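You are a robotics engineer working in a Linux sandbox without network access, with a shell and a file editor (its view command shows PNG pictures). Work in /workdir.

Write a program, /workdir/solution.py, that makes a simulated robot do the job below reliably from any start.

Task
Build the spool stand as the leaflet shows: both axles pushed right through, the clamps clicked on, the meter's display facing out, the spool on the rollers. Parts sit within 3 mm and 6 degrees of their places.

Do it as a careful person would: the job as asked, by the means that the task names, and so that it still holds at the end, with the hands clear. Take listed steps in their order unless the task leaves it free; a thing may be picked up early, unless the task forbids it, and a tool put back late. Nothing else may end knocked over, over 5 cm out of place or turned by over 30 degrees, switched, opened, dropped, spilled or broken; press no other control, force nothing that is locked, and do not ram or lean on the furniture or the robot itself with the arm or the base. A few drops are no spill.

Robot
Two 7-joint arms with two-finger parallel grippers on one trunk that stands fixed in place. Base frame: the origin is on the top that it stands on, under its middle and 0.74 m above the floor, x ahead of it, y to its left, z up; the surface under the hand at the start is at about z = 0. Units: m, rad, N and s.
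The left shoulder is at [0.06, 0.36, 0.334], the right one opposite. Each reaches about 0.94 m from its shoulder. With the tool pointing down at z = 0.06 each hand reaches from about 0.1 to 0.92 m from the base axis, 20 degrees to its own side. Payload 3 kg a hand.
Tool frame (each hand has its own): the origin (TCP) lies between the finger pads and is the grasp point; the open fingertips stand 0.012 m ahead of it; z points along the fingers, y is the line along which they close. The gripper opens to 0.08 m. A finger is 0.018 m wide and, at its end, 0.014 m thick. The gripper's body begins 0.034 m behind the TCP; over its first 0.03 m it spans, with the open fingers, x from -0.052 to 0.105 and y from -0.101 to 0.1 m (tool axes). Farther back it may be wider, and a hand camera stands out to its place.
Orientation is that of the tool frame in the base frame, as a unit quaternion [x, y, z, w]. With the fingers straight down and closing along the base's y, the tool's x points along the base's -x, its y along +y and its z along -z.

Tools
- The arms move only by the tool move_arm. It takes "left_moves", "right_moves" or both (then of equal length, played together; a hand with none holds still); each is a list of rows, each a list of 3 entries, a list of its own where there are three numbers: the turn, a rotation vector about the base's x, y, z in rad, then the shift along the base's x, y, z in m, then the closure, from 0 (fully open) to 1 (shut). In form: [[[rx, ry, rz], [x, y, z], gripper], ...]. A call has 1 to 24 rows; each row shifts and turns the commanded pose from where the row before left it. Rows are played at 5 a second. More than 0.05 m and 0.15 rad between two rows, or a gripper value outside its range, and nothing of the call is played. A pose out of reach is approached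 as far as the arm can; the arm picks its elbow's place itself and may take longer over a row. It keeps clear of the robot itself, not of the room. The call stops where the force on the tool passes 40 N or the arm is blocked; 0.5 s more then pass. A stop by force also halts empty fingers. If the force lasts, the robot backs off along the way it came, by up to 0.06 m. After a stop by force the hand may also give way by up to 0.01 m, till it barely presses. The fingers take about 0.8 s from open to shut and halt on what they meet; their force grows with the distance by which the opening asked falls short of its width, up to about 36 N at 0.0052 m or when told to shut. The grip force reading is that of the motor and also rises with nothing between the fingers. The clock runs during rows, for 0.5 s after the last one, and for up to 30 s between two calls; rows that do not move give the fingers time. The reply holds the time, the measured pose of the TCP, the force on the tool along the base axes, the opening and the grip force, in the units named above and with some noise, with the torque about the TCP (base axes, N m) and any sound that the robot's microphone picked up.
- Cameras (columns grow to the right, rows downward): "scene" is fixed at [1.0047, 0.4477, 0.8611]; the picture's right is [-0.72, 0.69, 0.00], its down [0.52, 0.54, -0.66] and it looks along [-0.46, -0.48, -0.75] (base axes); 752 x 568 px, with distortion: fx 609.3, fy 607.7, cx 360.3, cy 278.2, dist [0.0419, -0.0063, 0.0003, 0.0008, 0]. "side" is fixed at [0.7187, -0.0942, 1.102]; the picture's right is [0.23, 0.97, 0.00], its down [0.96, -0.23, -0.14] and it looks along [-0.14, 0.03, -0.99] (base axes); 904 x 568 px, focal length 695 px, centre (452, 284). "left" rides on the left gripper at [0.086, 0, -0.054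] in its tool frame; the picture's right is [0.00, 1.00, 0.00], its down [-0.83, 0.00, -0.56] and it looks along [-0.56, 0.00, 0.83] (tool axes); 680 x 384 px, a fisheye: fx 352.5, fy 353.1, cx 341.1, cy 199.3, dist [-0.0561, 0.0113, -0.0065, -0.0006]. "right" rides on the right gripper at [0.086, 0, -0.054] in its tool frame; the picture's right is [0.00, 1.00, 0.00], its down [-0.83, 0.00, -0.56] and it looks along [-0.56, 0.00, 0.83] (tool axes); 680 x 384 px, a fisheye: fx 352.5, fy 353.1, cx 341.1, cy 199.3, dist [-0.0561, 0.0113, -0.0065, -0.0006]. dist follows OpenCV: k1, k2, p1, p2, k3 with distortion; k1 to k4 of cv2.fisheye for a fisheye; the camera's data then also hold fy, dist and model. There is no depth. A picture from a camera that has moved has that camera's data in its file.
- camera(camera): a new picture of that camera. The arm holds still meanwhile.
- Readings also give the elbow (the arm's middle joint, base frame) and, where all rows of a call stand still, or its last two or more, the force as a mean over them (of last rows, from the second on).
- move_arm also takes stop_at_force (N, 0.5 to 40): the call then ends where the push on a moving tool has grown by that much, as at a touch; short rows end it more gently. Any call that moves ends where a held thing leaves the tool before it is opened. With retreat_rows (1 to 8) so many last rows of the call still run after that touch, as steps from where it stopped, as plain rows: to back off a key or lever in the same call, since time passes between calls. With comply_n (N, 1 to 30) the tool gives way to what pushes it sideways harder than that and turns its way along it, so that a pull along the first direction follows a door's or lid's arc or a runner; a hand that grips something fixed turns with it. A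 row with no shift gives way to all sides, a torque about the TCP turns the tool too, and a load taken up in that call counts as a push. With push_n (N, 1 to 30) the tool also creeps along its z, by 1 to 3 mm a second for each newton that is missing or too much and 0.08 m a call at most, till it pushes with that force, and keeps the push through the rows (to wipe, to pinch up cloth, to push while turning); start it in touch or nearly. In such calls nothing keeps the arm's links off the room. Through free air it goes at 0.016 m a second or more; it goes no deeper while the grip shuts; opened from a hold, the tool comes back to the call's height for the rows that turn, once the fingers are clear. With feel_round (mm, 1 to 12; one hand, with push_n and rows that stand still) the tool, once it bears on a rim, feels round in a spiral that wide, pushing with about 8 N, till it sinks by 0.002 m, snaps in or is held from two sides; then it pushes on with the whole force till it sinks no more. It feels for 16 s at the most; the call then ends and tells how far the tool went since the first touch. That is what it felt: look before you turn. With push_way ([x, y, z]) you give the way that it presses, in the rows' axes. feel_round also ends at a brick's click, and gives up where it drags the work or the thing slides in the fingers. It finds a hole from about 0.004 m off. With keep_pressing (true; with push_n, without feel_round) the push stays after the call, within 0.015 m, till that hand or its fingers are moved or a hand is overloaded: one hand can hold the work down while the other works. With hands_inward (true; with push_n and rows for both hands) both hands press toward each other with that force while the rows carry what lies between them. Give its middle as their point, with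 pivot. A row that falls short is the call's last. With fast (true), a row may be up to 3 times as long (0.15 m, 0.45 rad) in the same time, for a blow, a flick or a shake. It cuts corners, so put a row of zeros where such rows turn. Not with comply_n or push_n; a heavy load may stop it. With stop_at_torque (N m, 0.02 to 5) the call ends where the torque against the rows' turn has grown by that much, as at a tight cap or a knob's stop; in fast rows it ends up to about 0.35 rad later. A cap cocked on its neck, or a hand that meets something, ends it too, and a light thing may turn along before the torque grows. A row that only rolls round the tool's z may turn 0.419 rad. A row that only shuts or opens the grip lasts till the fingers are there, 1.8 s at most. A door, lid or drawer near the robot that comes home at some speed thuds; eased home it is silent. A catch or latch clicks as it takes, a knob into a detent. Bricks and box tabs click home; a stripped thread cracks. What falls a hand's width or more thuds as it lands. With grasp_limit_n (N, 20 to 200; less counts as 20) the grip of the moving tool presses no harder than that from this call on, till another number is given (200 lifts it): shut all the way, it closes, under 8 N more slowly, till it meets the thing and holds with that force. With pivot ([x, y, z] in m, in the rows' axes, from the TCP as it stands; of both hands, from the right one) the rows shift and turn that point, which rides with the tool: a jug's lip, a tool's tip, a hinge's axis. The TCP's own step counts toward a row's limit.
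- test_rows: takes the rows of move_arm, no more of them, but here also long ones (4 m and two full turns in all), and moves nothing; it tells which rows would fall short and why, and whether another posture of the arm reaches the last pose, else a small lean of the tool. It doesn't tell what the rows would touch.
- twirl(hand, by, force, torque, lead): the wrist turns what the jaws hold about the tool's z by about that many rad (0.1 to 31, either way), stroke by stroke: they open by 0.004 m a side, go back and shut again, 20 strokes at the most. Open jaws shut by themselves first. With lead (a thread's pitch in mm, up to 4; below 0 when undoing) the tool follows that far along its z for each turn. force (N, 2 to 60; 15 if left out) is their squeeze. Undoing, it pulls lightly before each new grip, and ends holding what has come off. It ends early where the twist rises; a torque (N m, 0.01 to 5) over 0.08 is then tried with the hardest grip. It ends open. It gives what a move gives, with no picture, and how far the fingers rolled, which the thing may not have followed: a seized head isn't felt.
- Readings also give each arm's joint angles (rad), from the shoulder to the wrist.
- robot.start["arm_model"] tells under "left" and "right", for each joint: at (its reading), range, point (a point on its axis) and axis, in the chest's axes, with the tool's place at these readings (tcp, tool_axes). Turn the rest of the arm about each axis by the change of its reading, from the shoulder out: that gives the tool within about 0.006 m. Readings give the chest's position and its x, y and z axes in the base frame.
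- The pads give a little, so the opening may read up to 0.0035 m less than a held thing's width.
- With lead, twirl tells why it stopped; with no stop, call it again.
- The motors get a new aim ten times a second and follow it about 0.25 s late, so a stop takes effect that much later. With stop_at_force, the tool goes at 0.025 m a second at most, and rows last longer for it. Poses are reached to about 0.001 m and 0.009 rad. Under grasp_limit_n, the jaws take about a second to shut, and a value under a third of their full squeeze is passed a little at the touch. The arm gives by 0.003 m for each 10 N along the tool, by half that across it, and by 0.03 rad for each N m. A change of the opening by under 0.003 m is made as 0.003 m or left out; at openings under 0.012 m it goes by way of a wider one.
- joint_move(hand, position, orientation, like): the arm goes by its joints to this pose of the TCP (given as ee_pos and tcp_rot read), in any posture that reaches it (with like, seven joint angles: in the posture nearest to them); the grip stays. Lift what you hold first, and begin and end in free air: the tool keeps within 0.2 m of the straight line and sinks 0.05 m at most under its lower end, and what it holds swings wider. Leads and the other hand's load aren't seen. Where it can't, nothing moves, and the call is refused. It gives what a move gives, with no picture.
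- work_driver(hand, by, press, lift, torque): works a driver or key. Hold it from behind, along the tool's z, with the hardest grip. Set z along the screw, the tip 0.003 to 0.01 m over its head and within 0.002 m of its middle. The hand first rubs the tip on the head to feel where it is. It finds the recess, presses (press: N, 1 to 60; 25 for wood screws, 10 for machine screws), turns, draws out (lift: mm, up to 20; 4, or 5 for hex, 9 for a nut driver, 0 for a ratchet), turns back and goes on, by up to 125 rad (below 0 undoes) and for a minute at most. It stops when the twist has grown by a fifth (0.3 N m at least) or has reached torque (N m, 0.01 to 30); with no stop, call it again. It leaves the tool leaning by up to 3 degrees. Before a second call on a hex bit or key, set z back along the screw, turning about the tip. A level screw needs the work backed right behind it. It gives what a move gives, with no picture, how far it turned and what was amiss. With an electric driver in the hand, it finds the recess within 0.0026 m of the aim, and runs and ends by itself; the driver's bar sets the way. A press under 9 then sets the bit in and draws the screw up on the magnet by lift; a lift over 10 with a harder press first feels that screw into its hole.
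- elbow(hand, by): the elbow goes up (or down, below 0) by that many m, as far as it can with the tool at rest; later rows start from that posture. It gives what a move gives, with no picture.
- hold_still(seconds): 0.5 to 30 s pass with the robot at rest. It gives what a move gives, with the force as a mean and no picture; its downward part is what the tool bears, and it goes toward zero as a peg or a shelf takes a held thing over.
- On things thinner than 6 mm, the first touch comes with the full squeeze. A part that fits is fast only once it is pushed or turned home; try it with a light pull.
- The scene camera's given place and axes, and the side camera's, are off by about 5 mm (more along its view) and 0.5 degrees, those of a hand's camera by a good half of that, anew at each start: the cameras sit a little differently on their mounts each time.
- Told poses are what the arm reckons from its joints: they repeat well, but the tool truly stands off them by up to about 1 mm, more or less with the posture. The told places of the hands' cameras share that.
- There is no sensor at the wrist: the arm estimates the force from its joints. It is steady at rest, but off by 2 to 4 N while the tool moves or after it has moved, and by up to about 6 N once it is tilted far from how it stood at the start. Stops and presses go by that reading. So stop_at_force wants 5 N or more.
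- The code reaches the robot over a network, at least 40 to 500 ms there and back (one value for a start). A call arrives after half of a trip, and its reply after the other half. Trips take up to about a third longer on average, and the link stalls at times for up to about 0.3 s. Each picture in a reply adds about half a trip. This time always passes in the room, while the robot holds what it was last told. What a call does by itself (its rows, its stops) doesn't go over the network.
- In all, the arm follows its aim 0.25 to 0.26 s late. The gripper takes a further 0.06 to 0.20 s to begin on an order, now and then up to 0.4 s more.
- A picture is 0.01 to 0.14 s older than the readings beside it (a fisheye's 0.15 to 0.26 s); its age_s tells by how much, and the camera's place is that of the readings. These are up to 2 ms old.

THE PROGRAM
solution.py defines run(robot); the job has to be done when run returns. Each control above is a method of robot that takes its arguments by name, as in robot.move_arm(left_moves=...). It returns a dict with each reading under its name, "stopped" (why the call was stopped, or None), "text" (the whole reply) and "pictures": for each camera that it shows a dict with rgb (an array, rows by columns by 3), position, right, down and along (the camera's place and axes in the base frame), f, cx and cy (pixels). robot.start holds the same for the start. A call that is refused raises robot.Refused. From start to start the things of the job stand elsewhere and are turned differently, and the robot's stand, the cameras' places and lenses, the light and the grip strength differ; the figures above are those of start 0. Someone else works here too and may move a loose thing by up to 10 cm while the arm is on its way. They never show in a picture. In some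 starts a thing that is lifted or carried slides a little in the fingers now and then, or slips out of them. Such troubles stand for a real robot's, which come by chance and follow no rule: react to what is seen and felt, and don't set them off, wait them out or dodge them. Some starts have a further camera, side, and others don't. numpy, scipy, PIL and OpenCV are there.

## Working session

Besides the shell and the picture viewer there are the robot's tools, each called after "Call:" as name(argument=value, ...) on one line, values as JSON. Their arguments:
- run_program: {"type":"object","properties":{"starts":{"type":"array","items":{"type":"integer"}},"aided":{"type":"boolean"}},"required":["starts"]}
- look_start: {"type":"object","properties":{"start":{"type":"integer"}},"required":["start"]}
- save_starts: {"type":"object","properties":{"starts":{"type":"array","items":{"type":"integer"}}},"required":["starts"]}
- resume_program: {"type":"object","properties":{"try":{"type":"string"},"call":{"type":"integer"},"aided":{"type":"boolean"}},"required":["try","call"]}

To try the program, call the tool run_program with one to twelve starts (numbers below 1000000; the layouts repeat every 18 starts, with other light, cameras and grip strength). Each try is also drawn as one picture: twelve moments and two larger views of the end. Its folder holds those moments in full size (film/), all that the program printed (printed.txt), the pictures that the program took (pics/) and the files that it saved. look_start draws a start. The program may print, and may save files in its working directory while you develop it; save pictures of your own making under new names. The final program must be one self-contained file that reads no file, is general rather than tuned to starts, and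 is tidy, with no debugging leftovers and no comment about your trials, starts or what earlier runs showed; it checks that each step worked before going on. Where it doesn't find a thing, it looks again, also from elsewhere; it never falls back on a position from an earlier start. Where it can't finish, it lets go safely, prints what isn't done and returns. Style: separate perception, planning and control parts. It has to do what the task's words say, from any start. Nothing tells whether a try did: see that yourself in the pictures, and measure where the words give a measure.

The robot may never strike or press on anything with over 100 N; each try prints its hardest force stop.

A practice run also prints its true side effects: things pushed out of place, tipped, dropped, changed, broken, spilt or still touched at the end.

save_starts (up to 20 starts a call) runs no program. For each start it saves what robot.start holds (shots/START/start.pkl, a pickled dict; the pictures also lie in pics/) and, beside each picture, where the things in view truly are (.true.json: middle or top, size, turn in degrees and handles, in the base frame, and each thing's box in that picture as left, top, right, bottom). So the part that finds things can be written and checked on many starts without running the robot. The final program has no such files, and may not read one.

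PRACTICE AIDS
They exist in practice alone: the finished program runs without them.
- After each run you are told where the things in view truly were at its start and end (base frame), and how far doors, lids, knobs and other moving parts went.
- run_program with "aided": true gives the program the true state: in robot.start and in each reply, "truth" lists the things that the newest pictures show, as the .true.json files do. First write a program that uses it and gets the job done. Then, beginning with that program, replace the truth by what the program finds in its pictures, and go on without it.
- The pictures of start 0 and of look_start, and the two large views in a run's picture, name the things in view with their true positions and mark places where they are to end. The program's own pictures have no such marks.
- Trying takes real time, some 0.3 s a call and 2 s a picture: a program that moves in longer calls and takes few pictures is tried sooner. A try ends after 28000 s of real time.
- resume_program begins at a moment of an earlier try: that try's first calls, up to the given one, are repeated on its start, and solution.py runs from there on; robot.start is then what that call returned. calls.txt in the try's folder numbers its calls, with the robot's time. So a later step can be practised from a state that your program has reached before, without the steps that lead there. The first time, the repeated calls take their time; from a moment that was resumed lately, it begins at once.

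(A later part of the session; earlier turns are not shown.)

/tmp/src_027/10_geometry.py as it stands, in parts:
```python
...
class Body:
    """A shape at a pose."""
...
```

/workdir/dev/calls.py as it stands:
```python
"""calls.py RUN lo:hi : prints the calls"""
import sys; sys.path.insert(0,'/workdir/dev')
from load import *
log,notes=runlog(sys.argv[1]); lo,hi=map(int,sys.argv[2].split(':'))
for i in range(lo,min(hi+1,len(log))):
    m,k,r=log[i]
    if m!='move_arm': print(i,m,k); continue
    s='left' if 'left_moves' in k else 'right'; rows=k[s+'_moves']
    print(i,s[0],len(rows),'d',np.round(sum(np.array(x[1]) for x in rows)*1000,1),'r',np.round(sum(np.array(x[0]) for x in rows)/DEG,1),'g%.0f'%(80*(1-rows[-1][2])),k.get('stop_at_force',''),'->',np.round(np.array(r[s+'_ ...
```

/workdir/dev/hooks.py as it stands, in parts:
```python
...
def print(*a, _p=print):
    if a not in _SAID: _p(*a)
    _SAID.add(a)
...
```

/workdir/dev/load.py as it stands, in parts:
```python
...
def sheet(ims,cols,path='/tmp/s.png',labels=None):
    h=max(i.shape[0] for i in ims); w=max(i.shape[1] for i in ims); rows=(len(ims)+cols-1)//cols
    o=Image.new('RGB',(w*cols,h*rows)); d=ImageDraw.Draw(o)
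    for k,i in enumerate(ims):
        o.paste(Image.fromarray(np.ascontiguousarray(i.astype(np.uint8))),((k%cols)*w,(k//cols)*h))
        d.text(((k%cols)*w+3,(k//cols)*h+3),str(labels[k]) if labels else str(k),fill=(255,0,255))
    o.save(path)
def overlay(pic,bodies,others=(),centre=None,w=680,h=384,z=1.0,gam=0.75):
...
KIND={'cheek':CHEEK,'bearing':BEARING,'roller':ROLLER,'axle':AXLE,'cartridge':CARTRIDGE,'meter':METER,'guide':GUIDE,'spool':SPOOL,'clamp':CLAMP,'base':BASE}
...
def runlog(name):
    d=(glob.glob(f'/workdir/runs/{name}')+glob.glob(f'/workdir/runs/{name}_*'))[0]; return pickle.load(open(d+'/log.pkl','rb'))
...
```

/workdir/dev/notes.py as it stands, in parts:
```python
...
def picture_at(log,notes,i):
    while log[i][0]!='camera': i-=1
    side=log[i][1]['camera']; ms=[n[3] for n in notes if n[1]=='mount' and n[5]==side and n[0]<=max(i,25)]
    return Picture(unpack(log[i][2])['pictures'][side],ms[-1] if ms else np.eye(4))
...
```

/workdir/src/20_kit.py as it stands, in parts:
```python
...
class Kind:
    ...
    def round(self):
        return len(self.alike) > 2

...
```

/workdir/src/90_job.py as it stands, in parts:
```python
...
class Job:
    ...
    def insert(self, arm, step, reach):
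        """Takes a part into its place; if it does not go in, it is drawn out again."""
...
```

Call:
run_program(starts=[40,41,42,44,45,46], aided=true)

```text
start 40: the program ran to its end; ended at 843 s after 436 calls; force stops 0; side effects: none; picture: runs/029_start40/film.png
truly, at the start (base frame, m): side cheek middle [0.55, -0.405, 0.027], turned 90.0 degrees; side cheek middle [0.55, -0.343, 0.027], turned 90.0 degrees; red bearing middle [0.589, -0.265, 0.019], turned 0.0 degrees; red bearing middle [0.589, -0.205, 0.019], turned 0.0 degrees; red bearing middle [0.519, -0.265, 0.019], turned 0.0 degrees; red bearing middle [0.519, -0.205, 0.019], turned 0.0 degrees; flanged roller middle [0.429, -0.235, 0.026], turned 0.0 degrees; knobbed axle middle [0.594, 0.222, 0.021], turned 0.0 degrees; flanged roller middle [0.359, -0.235, 0.026], turned 0.0 degrees; knobbed axle middle [0.534, 0.222, 0.021], turned 0.0 degrees; desiccant cartridge middle [0.57, -0.135, 0.022], turned 90.0 degrees; humidity meter middle [0.609, 0.412, 0.024], turned -4.0 degrees; filament guide middle [0.42, -0.135, 0.048], turned 90.0 degrees; sample spool middle [0.41, 0.32, 0.08], turned -140.0 degrees; bearing clamp middle [0.395, -0.405, 0.022], turned 90.0 degrees; bearing clamp middle [0.395, -0.343, 0.022], turned 90.0 degrees
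truly, at the end (base frame, m): side cheek middle [0.5, -0.046, 0.036], turned 90.0 degrees; side cheek middle [0.5, 0.026, 0.036], turned 90.0 degrees; red bearing middle [0.54, -0.046, 0.052], turned -1.0 degrees; red bearing middle [0.541, 0.026, 0.052], turned 180.0 degrees; red bearing middle [0.459, -0.046, 0.052], turned -1.0 degrees; red bearing middle [0.46, 0.026, 0.052], turned -1.0 degrees; flanged roller middle [0.459, -0.01, 0.051], turned 0.0 degrees; knobbed axle middle [0.54, -0.006, 0.051], turned 0.0 degrees; flanged roller middle [0.541, -0.011, 0.051], turned 0.0 degrees; knobbed axle middle [0.46, -0.006, 0.051], turned -1.0 degrees; desiccant cartridge middle [0.5, -0.01, 0.032], turned 90.0 degrees; humidity meter middle [0.583, -0.01, 0.034], turned 90.0 degrees; filament guide middle [0.415, -0.01, 0.058], turned 90.0 degrees; sample spool middle [0.5, -0.01, 0.122], turned 0.0 degrees; bearing clamp middle [0.5, -0.046, 0.058], turned 90.0 degrees; bearing clamp middle [0.5, 0.026, 0.058], turned 90.0 degrees
cartridge: the cartridge did not go in
bearing: the bearing slipped out of the hand
roller: the part does not stay put in the hand
calls 436 pics 103 cpu 141

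start 41: the program ran to its end; ended at 835 s after 390 calls; force stops 0; side effects: none; picture: runs/029_start41/film.png
truly, at the start (base frame, m): side cheek middle [0.55, -0.455, 0.027], turned 90.0 degrees; side cheek middle [0.55, -0.393, 0.027], turned 90.0 degrees; red bearing middle [0.589, -0.315, 0.019], turned 0.0 degrees; red bearing middle [0.589, -0.255, 0.019], turned 0.0 degrees; red bearing middle [0.519, -0.315, 0.019], turned 0.0 degrees; red bearing middle [0.519, -0.255, 0.019], turned 0.0 degrees; flanged roller middle [0.429, -0.285, 0.026], turned 0.0 degrees; knobbed axle middle [0.594, 0.172, 0.021], turned 0.0 degrees; flanged roller middle [0.359, -0.285, 0.026], turned 0.0 degrees; knobbed axle middle [0.534, 0.172, 0.021], turned 0.0 degrees; desiccant cartridge middle [0.57, -0.185, 0.022], turned 90.0 degrees; humidity meter middle [0.618, 0.302, 0.024], turned 173.0 degrees; filament guide middle [0.42, -0.185, 0.048], turned 90.0 degrees; sample spool middle [0.41, 0.27, 0.08], turned -140.0 degrees; bearing clamp middle [0.395, -0.455, 0.022], turned 90.0 degrees; bearing clamp middle [0.395, -0.393, 0.022], turned 90.0 degrees
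truly, at the end (base frame, m): side cheek middle [0.5, -0.096, 0.036], turned 90.0 degrees; side cheek middle [0.5, -0.024, 0.036], turned 90.0 degrees; red bearing middle [0.541, -0.096, 0.052], turned 0.0 degrees; red bearing middle [0.54, -0.024, 0.052], turned 0.0 degrees; red bearing middle [0.46, -0.096, 0.052], turned 0.0 degrees; red bearing middle [0.459, -0.024, 0.052], turned 1.0 degrees; flanged roller middle [0.459, -0.06, 0.051], turned -179.0 degrees; knobbed axle middle [0.54, -0.056, 0.051], turned 0.0 degrees; flanged roller middle [0.541, -0.06, 0.051], turned 1.0 degrees; knobbed axle middle [0.459, -0.056, 0.051], turned 0.0 degrees; desiccant cartridge middle [0.5, -0.06, 0.032], turned 90.0 degrees; humidity meter middle [0.583, -0.06, 0.034], turned 90.0 degrees; filament guide middle [0.415, -0.06, 0.058], turned 90.0 degrees; sample spool middle [0.5, -0.059, 0.122], turned 0.0 degrees; bearing clamp middle [0.5, -0.096, 0.058], turned 90.0 degrees; bearing clamp middle [0.5, -0.024, 0.058], turned 90.0 degrees
calls 390 pics 89 cpu 137

start 42: the program ran to its end; ended at 902 s after 431 calls; force stops 0; side effects: none; picture: runs/029_start42/film.png
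truly, at the start (base frame, m): side cheek middle [0.624, -0.448, 0.027], turned 5.0 degrees; side cheek middle [0.55, -0.343, 0.027], turned 90.0 degrees; red bearing middle [0.589, -0.265, 0.019], turned 0.0 degrees; red bearing middle [0.589, -0.205, 0.019], turned 0.0 degrees; red bearing middle [0.519, -0.265, 0.019], turned 0.0 degrees; red bearing middle [0.519, -0.205, 0.019], turned 0.0 degrees; flanged roller middle [0.429, -0.235, 0.026], turned 0.0 degrees; knobbed axle middle [0.594, 0.222, 0.021], turned 0.0 degrees; flanged roller middle [0.359, -0.235, 0.026], turned 0.0 degrees; knobbed axle middle [0.534, 0.222, 0.021], turned 0.0 degrees; desiccant cartridge middle [0.57, -0.135, 0.022], turned 90.0 degrees; humidity meter middle [0.5, 0.46, 0.016], turned -58.0 degrees; filament guide middle [0.42, -0.135, 0.048], turned 90.0 degrees; sample spool middle [0.41, 0.32, 0.08], turned -3.0 degrees; bearing clamp middle [0.395, -0.405, 0.022], turned 90.0 degrees; bearing clamp middle [0.395, -0.343, 0.022], turned 90.0 degrees
truly, at the end (base frame, m): side cheek middle [0.5, -0.046, 0.036], turned -90.0 degrees; side cheek middle [0.5, 0.026, 0.036], turned -90.0 degrees; red bearing middle [0.541, -0.047, 0.052], turned 0.0 degrees; red bearing middle [0.541, 0.026, 0.052], turned 0.0 degrees; red bearing middle [0.46, -0.047, 0.052], turned -1.0 degrees; red bearing middle [0.46, 0.026, 0.052], turned -1.0 degrees; flanged roller middle [0.46, -0.01, 0.051], turned -1.0 degrees; knobbed axle middle [0.541, -0.007, 0.051], turned 0.0 degrees; flanged roller middle [0.541, -0.01, 0.051], turned 180.0 degrees; knobbed axle middle [0.46, -0.006, 0.051], turned 0.0 degrees; desiccant cartridge middle [0.5, -0.011, 0.032], turned 90.0 degrees;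 humidity meter middle [0.583, -0.01, 0.034], turned 90.0 degrees; filament guide middle [0.415, -0.01, 0.058], turned 90.0 degrees; sample spool middle [0.5, -0.01, 0.122], turned 0.0 degrees; bearing clamp middle [0.5, -0.046, 0.058], turned 90.0 degrees; bearing clamp middle [0.5, 0.026, 0.058], turned 90.0 degrees
calls 431 pics 95 cpu 152

start 44: the program ran to its end; ended at 825 s after 420 calls; force stops 0; side effects: none; picture: runs/029_start44/film.png
truly, at the start (base frame, m): side cheek middle [0.55, -0.405, 0.027], turned 90.0 degrees; side cheek middle [0.55, -0.343, 0.027], turned 90.0 degrees; red bearing middle [0.589, -0.265, 0.019], turned 0.0 degrees; red bearing middle [0.589, -0.205, 0.019], turned 0.0 degrees; red bearing middle [0.519, -0.265, 0.019], turned 0.0 degrees; red bearing middle [0.519, -0.205, 0.019], turned 0.0 degrees; flanged roller middle [0.429, -0.235, 0.026], turned 0.0 degrees; knobbed axle middle [0.594, 0.222, 0.021], turned 0.0 degrees; flanged roller middle [0.359, -0.235, 0.026], turned 0.0 degrees; knobbed axle middle [0.534, 0.222, 0.021], turned 0.0 degrees; desiccant cartridge middle [0.57, -0.135, 0.022], turned 90.0 degrees; humidity meter middle [0.63, 0.393, 0.024], turned -139.0 degrees; filament guide middle [0.42, -0.135, 0.048], turned 90.0 degrees; sample spool middle [0.41, 0.32, 0.08], turned -139.0 degrees; bearing clamp middle [0.395, -0.405, 0.022], turned 90.0 degrees; bearing clamp middle [0.395, -0.343, 0.022], turned 90.0 degrees
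truly, at the end (base frame, m): side cheek middle [0.5, -0.046, 0.036], turned 90.0 degrees; side cheek middle [0.5, 0.026, 0.036], turned 90.0 degrees; red bearing middle [0.54, -0.046, 0.052], turned 0.0 degrees; red bearing middle [0.541, 0.026, 0.052], turned 0.0 degrees; red bearing middle [0.459, -0.046, 0.052], turned 0.0 degrees; red bearing middle [0.46, 0.026, 0.052], turned 0.0 degrees; flanged roller middle [0.459, -0.009, 0.051], turned 0.0 degrees; knobbed axle middle [0.541, -0.006, 0.051], turned 0.0 degrees; flanged roller middle [0.541, -0.01, 0.051], turned -180.0 degrees; knobbed axle middle [0.46, -0.006, 0.051], turned -1.0 degrees; desiccant cartridge middle [0.5, -0.01, 0.032], turned 90.0 degrees; humidity meter middle [0.583, -0.01, 0.034], turned 90.0 degrees; filament guide middle [0.415, -0.01, 0.058], turned 90.0 degrees; sample spool middle [0.5, -0.009, 0.122], turned 0.0 degrees; bearing clamp middle [0.5, -0.046, 0.058], turned 90.0 degrees; bearing clamp middle [0.5, 0.026, 0.058], turned 90.0 degrees
roller: the roller did not go in
calls 420 pics 95 cpu 142

start 45: the program ran to its end; ended at 787 s after 387 calls; force stops 0; side effects: none; picture: runs/029_start45/film.png
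truly, at the start (base frame, m): side cheek middle [0.55, -0.405, 0.027], turned 90.0 degrees; side cheek middle [0.623, -0.258, 0.027], turned -3.0 degrees; red bearing middle [0.589, -0.265, 0.019], turned 0.0 degrees; red bearing middle [0.589, -0.205, 0.019], turned 0.0 degrees; red bearing middle [0.519, -0.265, 0.019], turned 0.0 degrees; red bearing middle [0.519, -0.205, 0.019], turned 0.0 degrees; flanged roller middle [0.429, -0.235, 0.026], turned 0.0 degrees; knobbed axle middle [0.594, 0.222, 0.021], turned 0.0 degrees; flanged roller middle [0.359, -0.235, 0.026], turned 0.0 degrees; knobbed axle middle [0.534, 0.222, 0.021], turned 0.0 degrees; desiccant cartridge middle [0.57, -0.135, 0.022], turned 90.0 degrees; humidity meter middle [0.602, 0.425, 0.024], turned 68.0 degrees; filament guide middle [0.42, -0.135, 0.048], turned 90.0 degrees; sample spool middle [0.41, 0.32, 0.08], turned -134.0 degrees; bearing clamp middle [0.395, -0.405, 0.022], turned 90.0 degrees; bearing clamp middle [0.395, -0.343, 0.022], turned 90.0 degrees
truly, at the end (base frame, m): side cheek middle [0.5, -0.046, 0.036], turned 90.0 degrees; side cheek middle [0.5, 0.026, 0.036], turned 90.0 degrees; red bearing middle [0.54, -0.046, 0.052], turned 0.0 degrees; red bearing middle [0.54, 0.026, 0.052], turned 0.0 degrees; red bearing middle [0.46, -0.046, 0.052], turned 0.0 degrees; red bearing middle [0.46, 0.026, 0.052], turned 0.0 degrees; flanged roller middle [0.459, -0.01, 0.051], turned 0.0 degrees; knobbed axle middle [0.541, -0.006, 0.051], turned 0.0 degrees; flanged roller middle [0.541, -0.01, 0.051], turned -1.0 degrees; knobbed axle middle [0.46, -0.006, 0.051], turned 0.0 degrees; desiccant cartridge middle [0.5, -0.01, 0.032], turned 90.0 degrees; humidity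 meter middle [0.583, -0.01, 0.034], turned 90.0 degrees; filament guide middle [0.415, -0.01, 0.058], turned 90.0 degrees; sample spool middle [0.5, -0.01, 0.122], turned 0.0 degrees; bearing clamp middle [0.5, -0.046, 0.058], turned 90.0 degrees; bearing clamp middle [0.5, 0.026, 0.058], turned 90.0 degrees
calls 387 pics 92 cpu 135

start 46: the program ran to its end; ended at 1203 s after 582 calls; force stops 0; side effects: none; picture: runs/029_start46/film.png
truly, at the start (base frame, m): side cheek middle [0.55, -0.405, 0.027], turned 90.0 degrees; side cheek middle [0.55, -0.343, 0.027], turned 90.0 degrees; red bearing middle [0.589, -0.265, 0.019], turned 0.0 degrees; red bearing middle [0.589, -0.205, 0.019], turned 0.0 degrees; red bearing middle [0.519, -0.265, 0.019], turned 0.0 degrees; red bearing middle [0.519, -0.205, 0.019], turned 0.0 degrees; flanged roller middle [0.429, -0.235, 0.026], turned 0.0 degrees; knobbed axle middle [0.595, 0.221, 0.021], turned 0.0 degrees; flanged roller middle [0.359, -0.235, 0.026], turned 0.0 degrees; knobbed axle middle [0.535, 0.221, 0.021], turned 0.0 degrees; desiccant cartridge middle [0.57, -0.135, 0.022], turned 90.0 degrees; humidity meter middle [0.564, 0.455, 0.007], turned 175.0 degrees; filament guide middle [0.42, -0.135, 0.048], turned 90.0 degrees; sample spool middle [0.41, 0.32, 0.08], turned -142.0 degrees; bearing clamp middle [0.395, -0.405, 0.022], turned 90.0 degrees; bearing clamp middle [0.395, -0.343, 0.022], turned 90.0 degrees
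truly, at the end (base frame, m): side cheek middle [0.5, -0.046, 0.036], turned 90.0 degrees; side cheek middle [0.5, 0.026, 0.036], turned -90.0 degrees; red bearing middle [0.541, -0.046, 0.052], turned 0.0 degrees; red bearing middle [0.541, 0.026, 0.052], turned 0.0 degrees; red bearing middle [0.46, -0.046, 0.052], turned 0.0 degrees; red bearing middle [0.46, 0.026, 0.052], turned 0.0 degrees; flanged roller middle [0.46, -0.01, 0.051], turned -180.0 degrees; knobbed axle middle [0.541, -0.006, 0.051], turned 0.0 degrees; flanged roller middle [0.541, -0.01, 0.051], turned -180.0 degrees; knobbed axle middle [0.46, -0.005, 0.051], turned 0.0 degrees; desiccant cartridge middle [0.501, -0.01, 0.032], turned 90.0 degrees; humidity meter middle [0.584, -0.01, 0.034], turned 90.0 degrees; filament guide middle [0.415, -0.01, 0.058], turned 90.0 degrees; sample spool middle [0.5, -0.01, 0.122], turned 0.0 degrees; bearing clamp middle [0.5, -0.046, 0.058], turned 90.0 degrees; bearing clamp middle [0.5, 0.026, 0.058], turned 91.0 degrees
roller: the right hand missed the roller
clamp: the clamp does not sit in its place
meter: the meter is not where it was
meter: the meter did not go in
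calls 582 pics 118 cpu 193
```

```bash
cd /workdir && export OMP_NUM_THREADS=1; ls runs/029_start46; python dev/story.py 029_start40 0 7 8 | cut -c1-125 | grep -v confirm | head -44; echo; python dev/story.py 029_start44 7 8| cut -c1-125 | grep -v confirm | head -24
```

```text
calls.txt
film
film.png
log.pkl
pics
printed.txt
solution.py
   28 grip r Y36 spot(0, 0, 20) pose[  0.   0.  26. 180.   0.   0.]
   34 push 0.1 [-2.2 -0.7 -0.2]
   35 held cartridge 4.00  T[500 -10  33] y90 t1 e[13.9  0.4  8.4]
   35 held cartridge 0.00  T[500 -10  33] y90 t1 e[13.9  0.4  8.4]
   37 trouble the cartridge did not go in
   39 held cartridge 1.00  T[501 -10  51] y90 t1 e[ 0.3 -0.1 -0.3]
   44 push 2.3 [-5.2  0.2  6.6]
   48 push 5.3 [-2.1 -0.3  1. ]
   52 push -0.2 [-0.5 -2.8  0.7]
   53 held cartridge 3.00  T[499 -10  33] y90 t2 e[-0.9  0.7 -0.8]
   53 misfit [-0.2  3.5  3.4]
   56 seated cartridge 0.94  T[500 -10  32] y90 t0 e[0.7 0.9 0.1]
   56 misfit [-0.2  0.6  0.7]
   232 grip r X24 spot(0, 0, 0) pose[   0.    2.    4.  119. -119.   16.]
   235 held roller 0.00  T[460 -10  93] y-1 t90 e[ 0.2  1.2 -0.1]
   238 push 0.2 [0.8 0.2 2.2]
   239 held roller 0.00  T[460 -11  54] y-3 t90 e[-0.1  1.1  0.1]
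   239 misfit [2.3 0.5 0.1]
   242 seated roller 0.89  T[460 -11  51] y0 t90 e[0.1 0.3 0.4]
   242 misfit [-0.5  1.4  1.2]
   253 grip r X24 spot(0, 0, 0) pose[ -1.  -0.   5. 119. 119.  16.]
   255 held roller 0.00  T[541 -11  95] y0 t90 e[-0.2  1.3  0.2]
   257 held roller 0.00  T[541 -11  94] y1 t90 e[0.3 1.3 0.7]
   259 held roller 0.00  T[541 -10  94] y4 t90 e[0.3 0.8 0.5]
   261 held roller 0.00  T[541 -11  95] y1 t89 e[0.2 1.3 0.1]
   263 held roller 0.00  T[541 -11  95] y1 t90 e[-0.   1.7  0.2]
   263 trouble the part does not stay put in the hand
   265 held roller 0.00  T[541 -11  94] y1 t90 e[-0.2  1.4  0. ]
   271 push -0.1 [ 0.3 -1.1  0.6]
   272 held roller 0.00  T[540 -10  53] y1 t90 e[0.5 0.5 0.8]
   272 misfit [0.1 0.7 0.2]
   275 seated roller 0.86  T[540 -10  51] y0 t90 e[ 0.   0.9 -0.4]
   275 misfit [-1.2  0.4  0.5]

   187 grip r X24 spot(0, 0, 0) pose[   0.   -2.    5. -119. -119.  -16.]
   190 held roller 0.00  T[460 -10  91] y0 t90 e[0.1 0.3 0.6]
   192 push -0.2 [ 1.2 -0.8 -1. ]
   193 held roller 0.00  T[461 -11  53] y0 t90 e[-0.3  0.4 -0.4]
   193 misfit [0.9 0.7 0.4]
   196 seated roller 0.87  T[461 -10  51] y0 t90 e[-0.2 -0.3 -1.4]
   196 misfit [-2.   0.7  0.4]
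   207 grip r X24 spot(0, 0, 0) pose[ -0.   2.   4. 119. 119. -16.]
   209 held roller 0.00  T[540 -12  92] y178 t90 e[-0.1  0.5  0.1]
   211 push 16.2 [1.1 2.7 1.8]
   214 push 16.5 [1.4 1.3 2.2]
   218 push 16.1 [2.2 0.4 0.3]
   222 push 16.1 [ 1.1 -0.6  1.1]
   225 push 15.2 [ 1.4  0.5 -0.1]
   227 trouble the roller did not go in
   229 held roller 0.00  T[539 -13  94] y176 t89 e[-0.1  0.2  0.3]
   232 push 15.1 [ 0.1  1.  -1.2]
   235 push 16.4 [ 0.5 -0.1  0.9]
   239 push 1.1 [1.6 2.  1. ]
   240 held roller 0.00  T[539 -11  55] y180 t90 e[0.4 0.5 0.5]
   240 misfit [3.  0.7 0.2]
   243 seated roller 0.79  T[540 -10  51] y179 t90 e[ 0.5 -1.2 -0.2]
   243 misfit [-1.6  1.1  0.8]
```

```bash
cd /workdir && export OMP_NUM_THREADS=1 && python dev/story.py 029_start46 | cut -c1-200;  python dev/story.py 029_start46 7 11 12 14 | cut -c1-125 | head -70
```

```text
7 roller 179:225 !hand_missed_th gX24 seated
11 clamp 302:388 gY12 seated !does_not_sit_i seated !does_not_sit_i seated !does_not_sit_i seated !does_not_sit_i seated
14 meter 430:555 !is_not_where_i found gZ32 hand gY48 !did_not_go_in !did_not_go_in gY48 seated
   182 confirm roller 0.79 0.94 T[ 429 -235   26] y0 t90 e[ 0.2  0.3 -0.2]
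   186 confirm roller 0.85 0.82 T[ 429 -235   26] y0 t90 e[-0.2 -0.4 -0.6]
   193 trouble the right hand missed the roller
   198 confirm roller 0.86 0.94 T[ 429 -235   26] y0 t90 e[ 0.1  0.1 -0.2]
   200 confirm roller 0.88 0.95 T[ 429 -235   26] y0 t90 e[-0.3 -0.2 -0.5]
   206 grip r X24 spot(0, 0, 0) pose[  -0.   -1.    4. -119.  119.   16.]
   209 held roller 0.00  T[466  -9  96] y-1 t90 e[ 0.1 -1.3 -0.4]
   216 push 16.8 [-1.   0.6 -1.3]
   221 push -0.7 [-1.9  0.2  0.5]
   222 held roller 0.00  T[461 -10  52] y1 t90 e[ 0.  -0.9 -0.4]
   222 misfit [-0.2  0.8  0.5]
   225 seated roller 0.76  T[460 -10  51] y0 t90 e[ 0.7 -0.1 -0.3]
   225 misfit [-1.2  1.6  0.2]
   307 confirm clamp 0.92 0.93 T[ 395 -343   22] y90 t0 e[ 0.8  0.1 -0.1]
   309 confirm clamp 1.00 1.00 T[ 395 -343   22] y90 t0 e[-0.3 -0.4 -0. ]
   314 grip r Y12 spot(0, 0, 22) pose[   1.    0.   26.   -0. -165.   -0.]
   316 held clamp 0.00  T[497  24  82] y90 t0 e[ 0.1 -0.9 -1. ]
   322 push 1.5 [-0.4  0.8  5.2]
   323 held clamp 0.00  T[500  26  62] y89 t1 e[ 0.2 -1.1 -0.9]
   323 misfit [4.  0.1 1.1]
   324 click False
   328 seated clamp 0.98  T[500  26  61] y89 t3 e[ 0.7 -0.5 -0.7]
   328 misfit [3.  1.  2.7]
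   328 trouble the clamp does not sit in its place
   330 confirm clamp 0.99 0.50 T[500  26  61] y89 t3 e[ 1.4  0.2 -0.9]
   333 confirm clamp 0.96 0.92 T[500  26  61] y89 t3 e[ 1.4 -0.3 -0.3]
   337 misfit [3.4 1.4 2.6]
   338 click False
   342 seated clamp 0.97  T[500  26  60] y89 t3 e[-0.2 -0.8  0.2]
   342 misfit [3.  0.8 2.9]
   342 trouble the clamp does not sit in its place
   345 confirm clamp 0.99 0.90 T[500  26  60] y89 t3 e[ 0.6 -2.1 -2.3]
   349 confirm clamp 0.95 0.98 T[500  26  60] y89 t3 e[ 0.7 -1.2 -1.5]
   354 misfit [1.3 1.8 3.7]
   355 click False
   359 seated clamp 0.98  T[500  26  60] y89 t4 e[ 0.5 -0.5 -0. ]
   359 misfit [2.9 0.3 1.9]
   359 trouble the clamp does not sit in its place
   362 confirm clamp 1.00 0.65 T[500  26  60] y89 t4 e[ 1.6  0.3 -1.2]
   365 confirm clamp 0.98 0.94 T[500  26  60] y89 t4 e[ 1.2 -0.5 -0.6]
   368 misfit [2.4 0.8 3.4]
   369 click False
   373 seated clamp 0.97  T[500  26  59] y91 t0 e[ 0.8 -1.  -0.8]
   373 misfit [1.4 0.2 1.4]
   373 trouble the clamp does not sit in its place
   375 confirm clamp 0.98 0.48 T[500  26  59] y91 t0 e[ 1.7  0.2 -1.2]
   377 confirm clamp 0.97 0.92 T[500  26  59] y91 t0 e[ 1.3 -1.   0.1]
   383 misfit [2.2 0.7 1.4]
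   384 click True
   388 seated clamp 0.98  T[500  26  58] y91 t0 e[ 0.3 -0.8 -1. ]
   388 misfit [0.4 0.4 0.7]
   391 confirm clamp 0.89 1.00 T[ 395 -405   22] y90 t0 e[ 1.1 -0.7 -0.1]
   393 confirm clamp 1.00 1.00 T[ 395 -405   22] y90 t0 e[ 0.1 -0.3 -0.1]
   397 grip r Y12 spot(0, 0, 22) pose[   0.    0.   25.   -0. -165.   -0.]
   399 held clamp 0.00  T[498 -47  82] y90 t1 e[ 0.5 -0.4 -1.4]
   403 push -0.1 [-0.7  0.7  1.2]
   404 held clamp 0.00  T[500 -46  61] y90 t0 e[ 0.3 -0.8 -1.5]
   404 misfit [2.5 0.1 0.1]
   405 click True
   409 seated clamp 1.00  T[500 -46  58] y90 t0 e[ 0.4 -0.6 -0.5]
   409 misfit [0.1 0.2 0.6]
   433 confirm meter 1.00 0.83 T[564 455   7] y175 t90 e[ 0.1 -1.1 -0. ]
   436 confirm meter 0.54 -0.61 T[632 489   7] y175 t90 e[-67.3 -35.1  -0.8]
   436 trouble the meter is not where it was
   449 found meter 0.65  T[632 489   7] y175 t90 e[ 1.  -1.5 -1.5]
   451 confirm meter 1.00 0.74 T[632 489   7] y175 t90 e[-0.5 -1.7 -0. ]
   453 confirm meter 0.84 0.90 T[632 489   7] y175 t90 e[ 0.7 -1.1 -0.1]
   458 grip l Z32 spot(0, -10, 16) pose[ -7. -10.  16.  69.  69.  69.]
   460 held meter 0.00  T[502 132 209] y-180 t135 e[-0.4 -2.6  1. ]
   468 held meter 0.00  T[504 133 208] y134 t91 e[-0.3 -2.6  1. ]
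```

```bash
cd /workdir && export OMP_NUM_THREADS=1 && python dev/calls.py 029_start46 187:193 | cut -c1-170; python dev/notes.py 029_start44 205:240 stand held | cut -c1-130; python dev/notes.py 029_start40 253:266 stand held | cut -c1-130;  python dev/story.py 029_start46 14 | tail -n +9 | cut -c1-110; python dev/notes.py 029_start40 35:35 load | cut -c1-100
```

```text
187 r 3 d [ -0.3   3.2 -14.9] r [-0.  -0.   0.2] g42  -> [ 432.1 -244.    58.8] F [-0.9, -0.5, 0.2] w41.7  
188 r 2 d [-2.6 -0.3 -0.1] r [0. 0. 0.] g42  -> [ 430.3 -244.9   59. ] F [0.2, -0.4, 0.2] w41.7  
189 r 2 d [-1.2  0.4  0.1] r [0. 0. 0.] g42  -> [ 428.8 -243.9   58.8] F [1.2, 0.4, -0.6] w41.7  
190 r 9 d [  0.    7.9 -29.4] r [0. 0. 0.] g42 8 -> [ 428.9 -235.8   30. ] F [-1.4, 0.3, 0.0] w41.7  
191 r 2 d [0 0 0] r [0. 0. 0.] g0  -> [ 429.4 -235.8   30.1] F [1.8, 0.4, 0.5] w31.2  
192 r 2 d [0 0 0] r [0. 0. 0.] g42  -> [ 428.8 -235.8   29.9] F [0.1, -0.1, -0.6] w42.3  
193 r 6 d [ -0.1 -11.6  43.5] r [0. 0. 0.] g42  -> [ 429.  -247.2   73.2] F [0.1, 0.7, -2.3] w42.3  
209 stand base [499.9 -10.4   9.1  -0.2   0.2   0.1] 0.74 0 
209 held roller  0 [539.5 -11.6  91.2  23.4  -0.2 178.3] err [-0.1  0.5  0.1]
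229 stand base [499.8 -10.5   9.   -0.2   0.2   0.1] 0.78 0 
229 held roller  0 [ 539.1  -12.6   94.5  -23.4    0.6 -177.8] err [-0.1  0.2  0.3]
240 stand base [499.9 -10.1   9.1   0.    0.2   0.1] 0.68 0 
240 held roller  0 [ 539.2  -10.4   55.6  -23.8   -0.2 -178.3] err [0.4 0.5 0.5]
255 stand base [500.4  -9.1   8.1   0.3  -0.1   0.1] 0.80 0 
255 held roller  0 [ 541.2   -9.2   94.9    0.2   -0.5 -179.9] err [-0.2  1.3  0.2]
257 stand base [500.2  -9.1   8.3   0.3  -0.    0.1] 0.82 0 
257 held roller  0 [ 541.5   -9.6   94.6   23.3   -0.2 -178.3] err [0.3 1.3 0.7]
259 stand base [500.5  -9.    8.2   0.3  -0.    0.1] 0.79 0 
259 held roller  0 [ 541.    -9.4   94.7    0.2    0.3 -179.8] err [0.3 0.8 0.5]
261 stand base [500.4  -9.2   8.4   0.4  -0.1   0.1] 0.82 0 
261 held roller  0 [541.2  -9.6  94.8 -23.3  -0.3 178.4] err [0.2 1.3 0.1]
263 stand base [500.5  -8.7   8.1   0.4  -0.1   0.1] 0.81 0 
263 held roller  0 [ 540.9   -9.4   95.3   -0.1   -0.3 -179.8] err [-0.   1.7  0.2]
265 stand base [500.2  -9.    8.    0.3  -0.    0.1] 0.79 0 
265 held roller  0 [ 541.1   -9.3   94.1   -0.1   -0.2 -179.8] err [-0.2  1.4  0. ]
   468 held meter 0.00  T[504 133 208] y134 t91 e[-0.3 -2.6  1. ]
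   471 hand meter 0.84  T[504 132 208] y171 t90 e[-1.1  0.3 -0.2]
   479 grip r Y48 spot(0, 0, 22) pose[  2.   0.  24. 174.  -0. -46.]
   482 stand 0.58
   482 held meter 0.00  T[583 -12  56] y90 t4 e[ 1.2 -0.7 -0.5]
   485 push 4.8 [-3.5  1.8  1. ]
   490 push 7.4 [-2.1  0.5  1.9]
   497 push 4.0 [-4.2 -0.1  2. ]
   500 push 7.1 [-1.3  0.6  1.9]
   503 push 7.2 [-0.7  1.6  2.4]
   505 trouble the meter did not go in
   507 held meter 0.00  T[584 -10  54] y90 t4 e[ 1.2 -0.7  0.3]
   514 push 7.0 [-1.6 -0.9  3.2]
   518 push 7.2 [-2.2  1.7  3. ]
   521 push 6.1 [-0.9  0.4  2.7]
   524 push 7.1 [-0.9  1.4  3.1]
   527 push 4.3 [-2.6  1.5  2.6]
   529 trouble the meter did not go in
   539 confirm meter 0.95 0.85 T[443 189  24] y61 t0 e[ 1.4  0.  -0.1]
   541 confirm meter 0.82 0.95 T[443 189  24] y61 t0 e[ 1.3  0.2 -2.1]
   546 grip l Y48 spot(0, 0, 22) pose[   1.    0.   26.   -0. -165.   -0.]
   548 held meter 1.00  T[585  -8  58] y90 t1 e[ 0.6 -0.6 -1.6]
   551 push 0.5 [ 0.8 -0.6  0.9]
   552 held meter 0.00  T[582 -10  37] y90 t4 e[ 0.9 -0.4 -0.8]
   552 misfit [1.1 0.5 0.4]
   555 seated meter 0.78  T[584 -10  34] y90 t0 e[-1.1 -0.5 -0.2]
   555 misfit [-1.   0.2  0.7]
35 load cartridge  0.73 0.40 err [ 0.2  0.3 -0.4]
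35 load cartridge  0.73 0.40 err [ 0.2  0.3 -0.4]
35 load cartridge  0.73 0.40 err [ 0.4  0.3 -0.5]
35 load cartridge  0.76 0.42 err [-1.1  0.2 -0.9]
35 load cartridge  1.00 0.52 err [13.9  0.4  8.4]
35 load cartridge  1.00 0.51 err [13.9  0.4  8.4]
35 load cartridge  1.00 0.53 err [13.9  0.4  8.4]
35 load cartridge  1.00 0.51 err [14.2  0.4  8.2]
35 load cartridge  1.00 0.53 err [14.   0.4  8.3]
35 load cartridge  1.00 0.53 err [14.4  0.4  8. ]
```

```bash
cd /workdir && export OMP_NUM_THREADS=1 && cat > dev/pushes.py <<'E'
import sys; sys.path.insert(0,'/workdir/dev')
from load import *
import os
D={}
for run in sys.argv[1:]:
    log,notes=runlog(os.path.basename(run))
    for n in notes:
        if n[1]=='push': D.setdefault(n[2],[]).append(round(float(n[4]),1))
for k,v in D.items(): print(k,len(v),'ok',np.percentile([x for x in v if x<1.4],[0,50,90,100]),'hit',sorted(x for x in v if x>=1.4))
E
python dev/pushes.py runs/026_* runs/029_*; python - <<'E'
import sys; sys.path.insert(0,'/workdir/dev')
from load import *
from notes import picture_at
ims=[];labs=[]
for run,i in (('029_start44',209),('029_start44',229),('029_start40',35),('029_start46',490)):
    log,notes=runlog(run)
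    if run.endswith('46'): i=[n[0] for n in notes if n[1]=='held' and n[2]=='meter'][3]
    ns=[n for n in notes if n[0]==i and n[1] in('held','stand')]; b={n[1]:Body(KIND[n[2]].shape,n[3]) for n in ns}
    ims.append(overlay(picture_at(log,notes,i),list(b.values()),centre=b['held'].middle,w=500,h=340,z=1.4)); labs.append(i)
sheet(ims,2,labels=labs)
E
```

```text
cartridge 15 ok [-0.6   0.1   0.66  0.7 ] hit [2.3, 5.3]
cheek 34 ok [-0.3   0.2   0.72  1.3 ] hit [1.7, 8.6, 8.8, 8.8, 9.0, 9.0, 9.0, 9.0, 9.2, 9.5, 9.7]
bearing 51 ok [-0.7   0.1   0.76  1.  ] hit [1.4, 1.7, 2.6, 4.9, 5.7, 6.5]
roller 59 ok [-0.8   0.15  0.97  1.1 ] hit [2.8, 3.6, 3.7, 7.9, 8.4, 8.9, 9.0, 9.1, 9.2, 9.4, 9.4, 15.0, 15.1, 15.2, 15.3, 15.4, 15.6, 15.6, 15.7, 15.7, 15.7, 15.8, 15.8, 16.0, 16.1, 16.1, 16.1, 16.2, 16.2, 16.3, 16.4, 16.4, 16.5, 16.8, 16.9]
axle 26 ok [-1.1  -0.7  -0.28 -0.1 ] hit [12.3]
clamp 29 ok [-0.8   0.15  0.57  0.7 ] hit [1.5, 2.1, 7.2, 7.6, 8.1]
guide 12 ok [0.2 0.4 0.7 1.2] hit []
meter 24 ok [-0.2   0.45  1.12  1.3 ] hit [1.4, 1.4, 3.7, 3.8, 4.0, 4.3, 4.8, 6.1, 7.0, 7.1, 7.1, 7.2, 7.2, 7.4]
spool 10 ok [-0.8  -0.15  0.17  0.8 ] hit []
```

View /tmp/s.png

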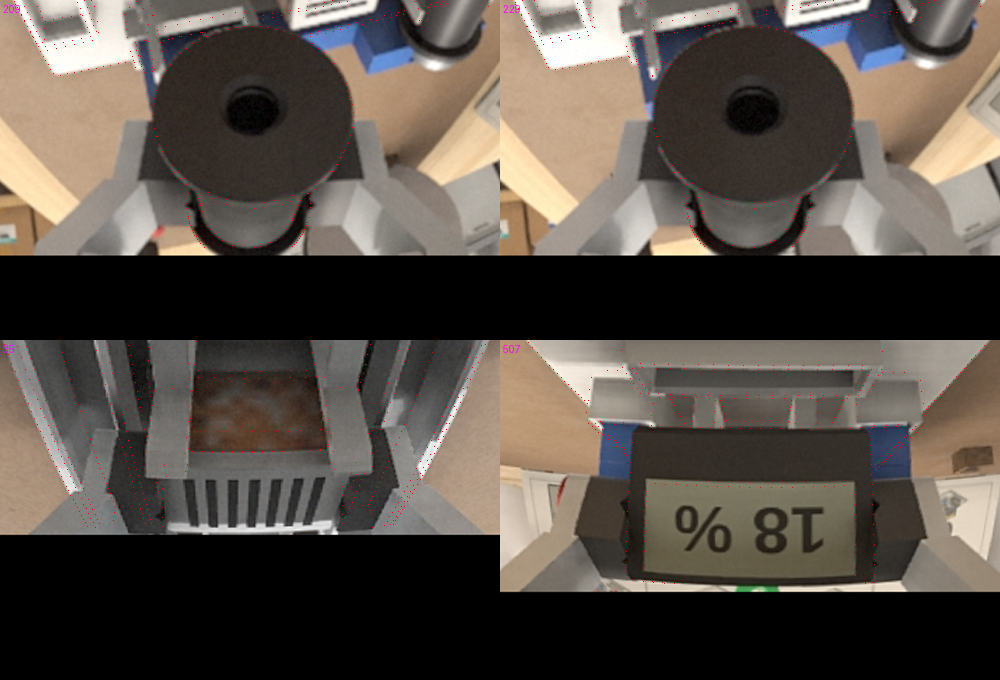

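```bash
cd /workdir; ls; wc -l src/*; ls runs | tail -20
```

```text
__pycache__
dev
pics
runs
shots
solution.py
src
start0
   258 src/10_geometry.py
   218 src/20_kit.py
   130 src/30_camera.py
   225 src/40_search.py
   341 src/50_scene.py
    72 src/60_kinematics.py
   334 src/70_planning.py
   157 src/80_control.py
   388 src/90_job.py
  2123 total
025_start1
025_start10
026_start20
026_start23
026_start24
026_start27
026_start29
026_start34
027_start36
027_start43
027_start48
028_start37
028_start38
028_start39
029_start40
029_start41
029_start42
029_start44
029_start45
029_start46
```

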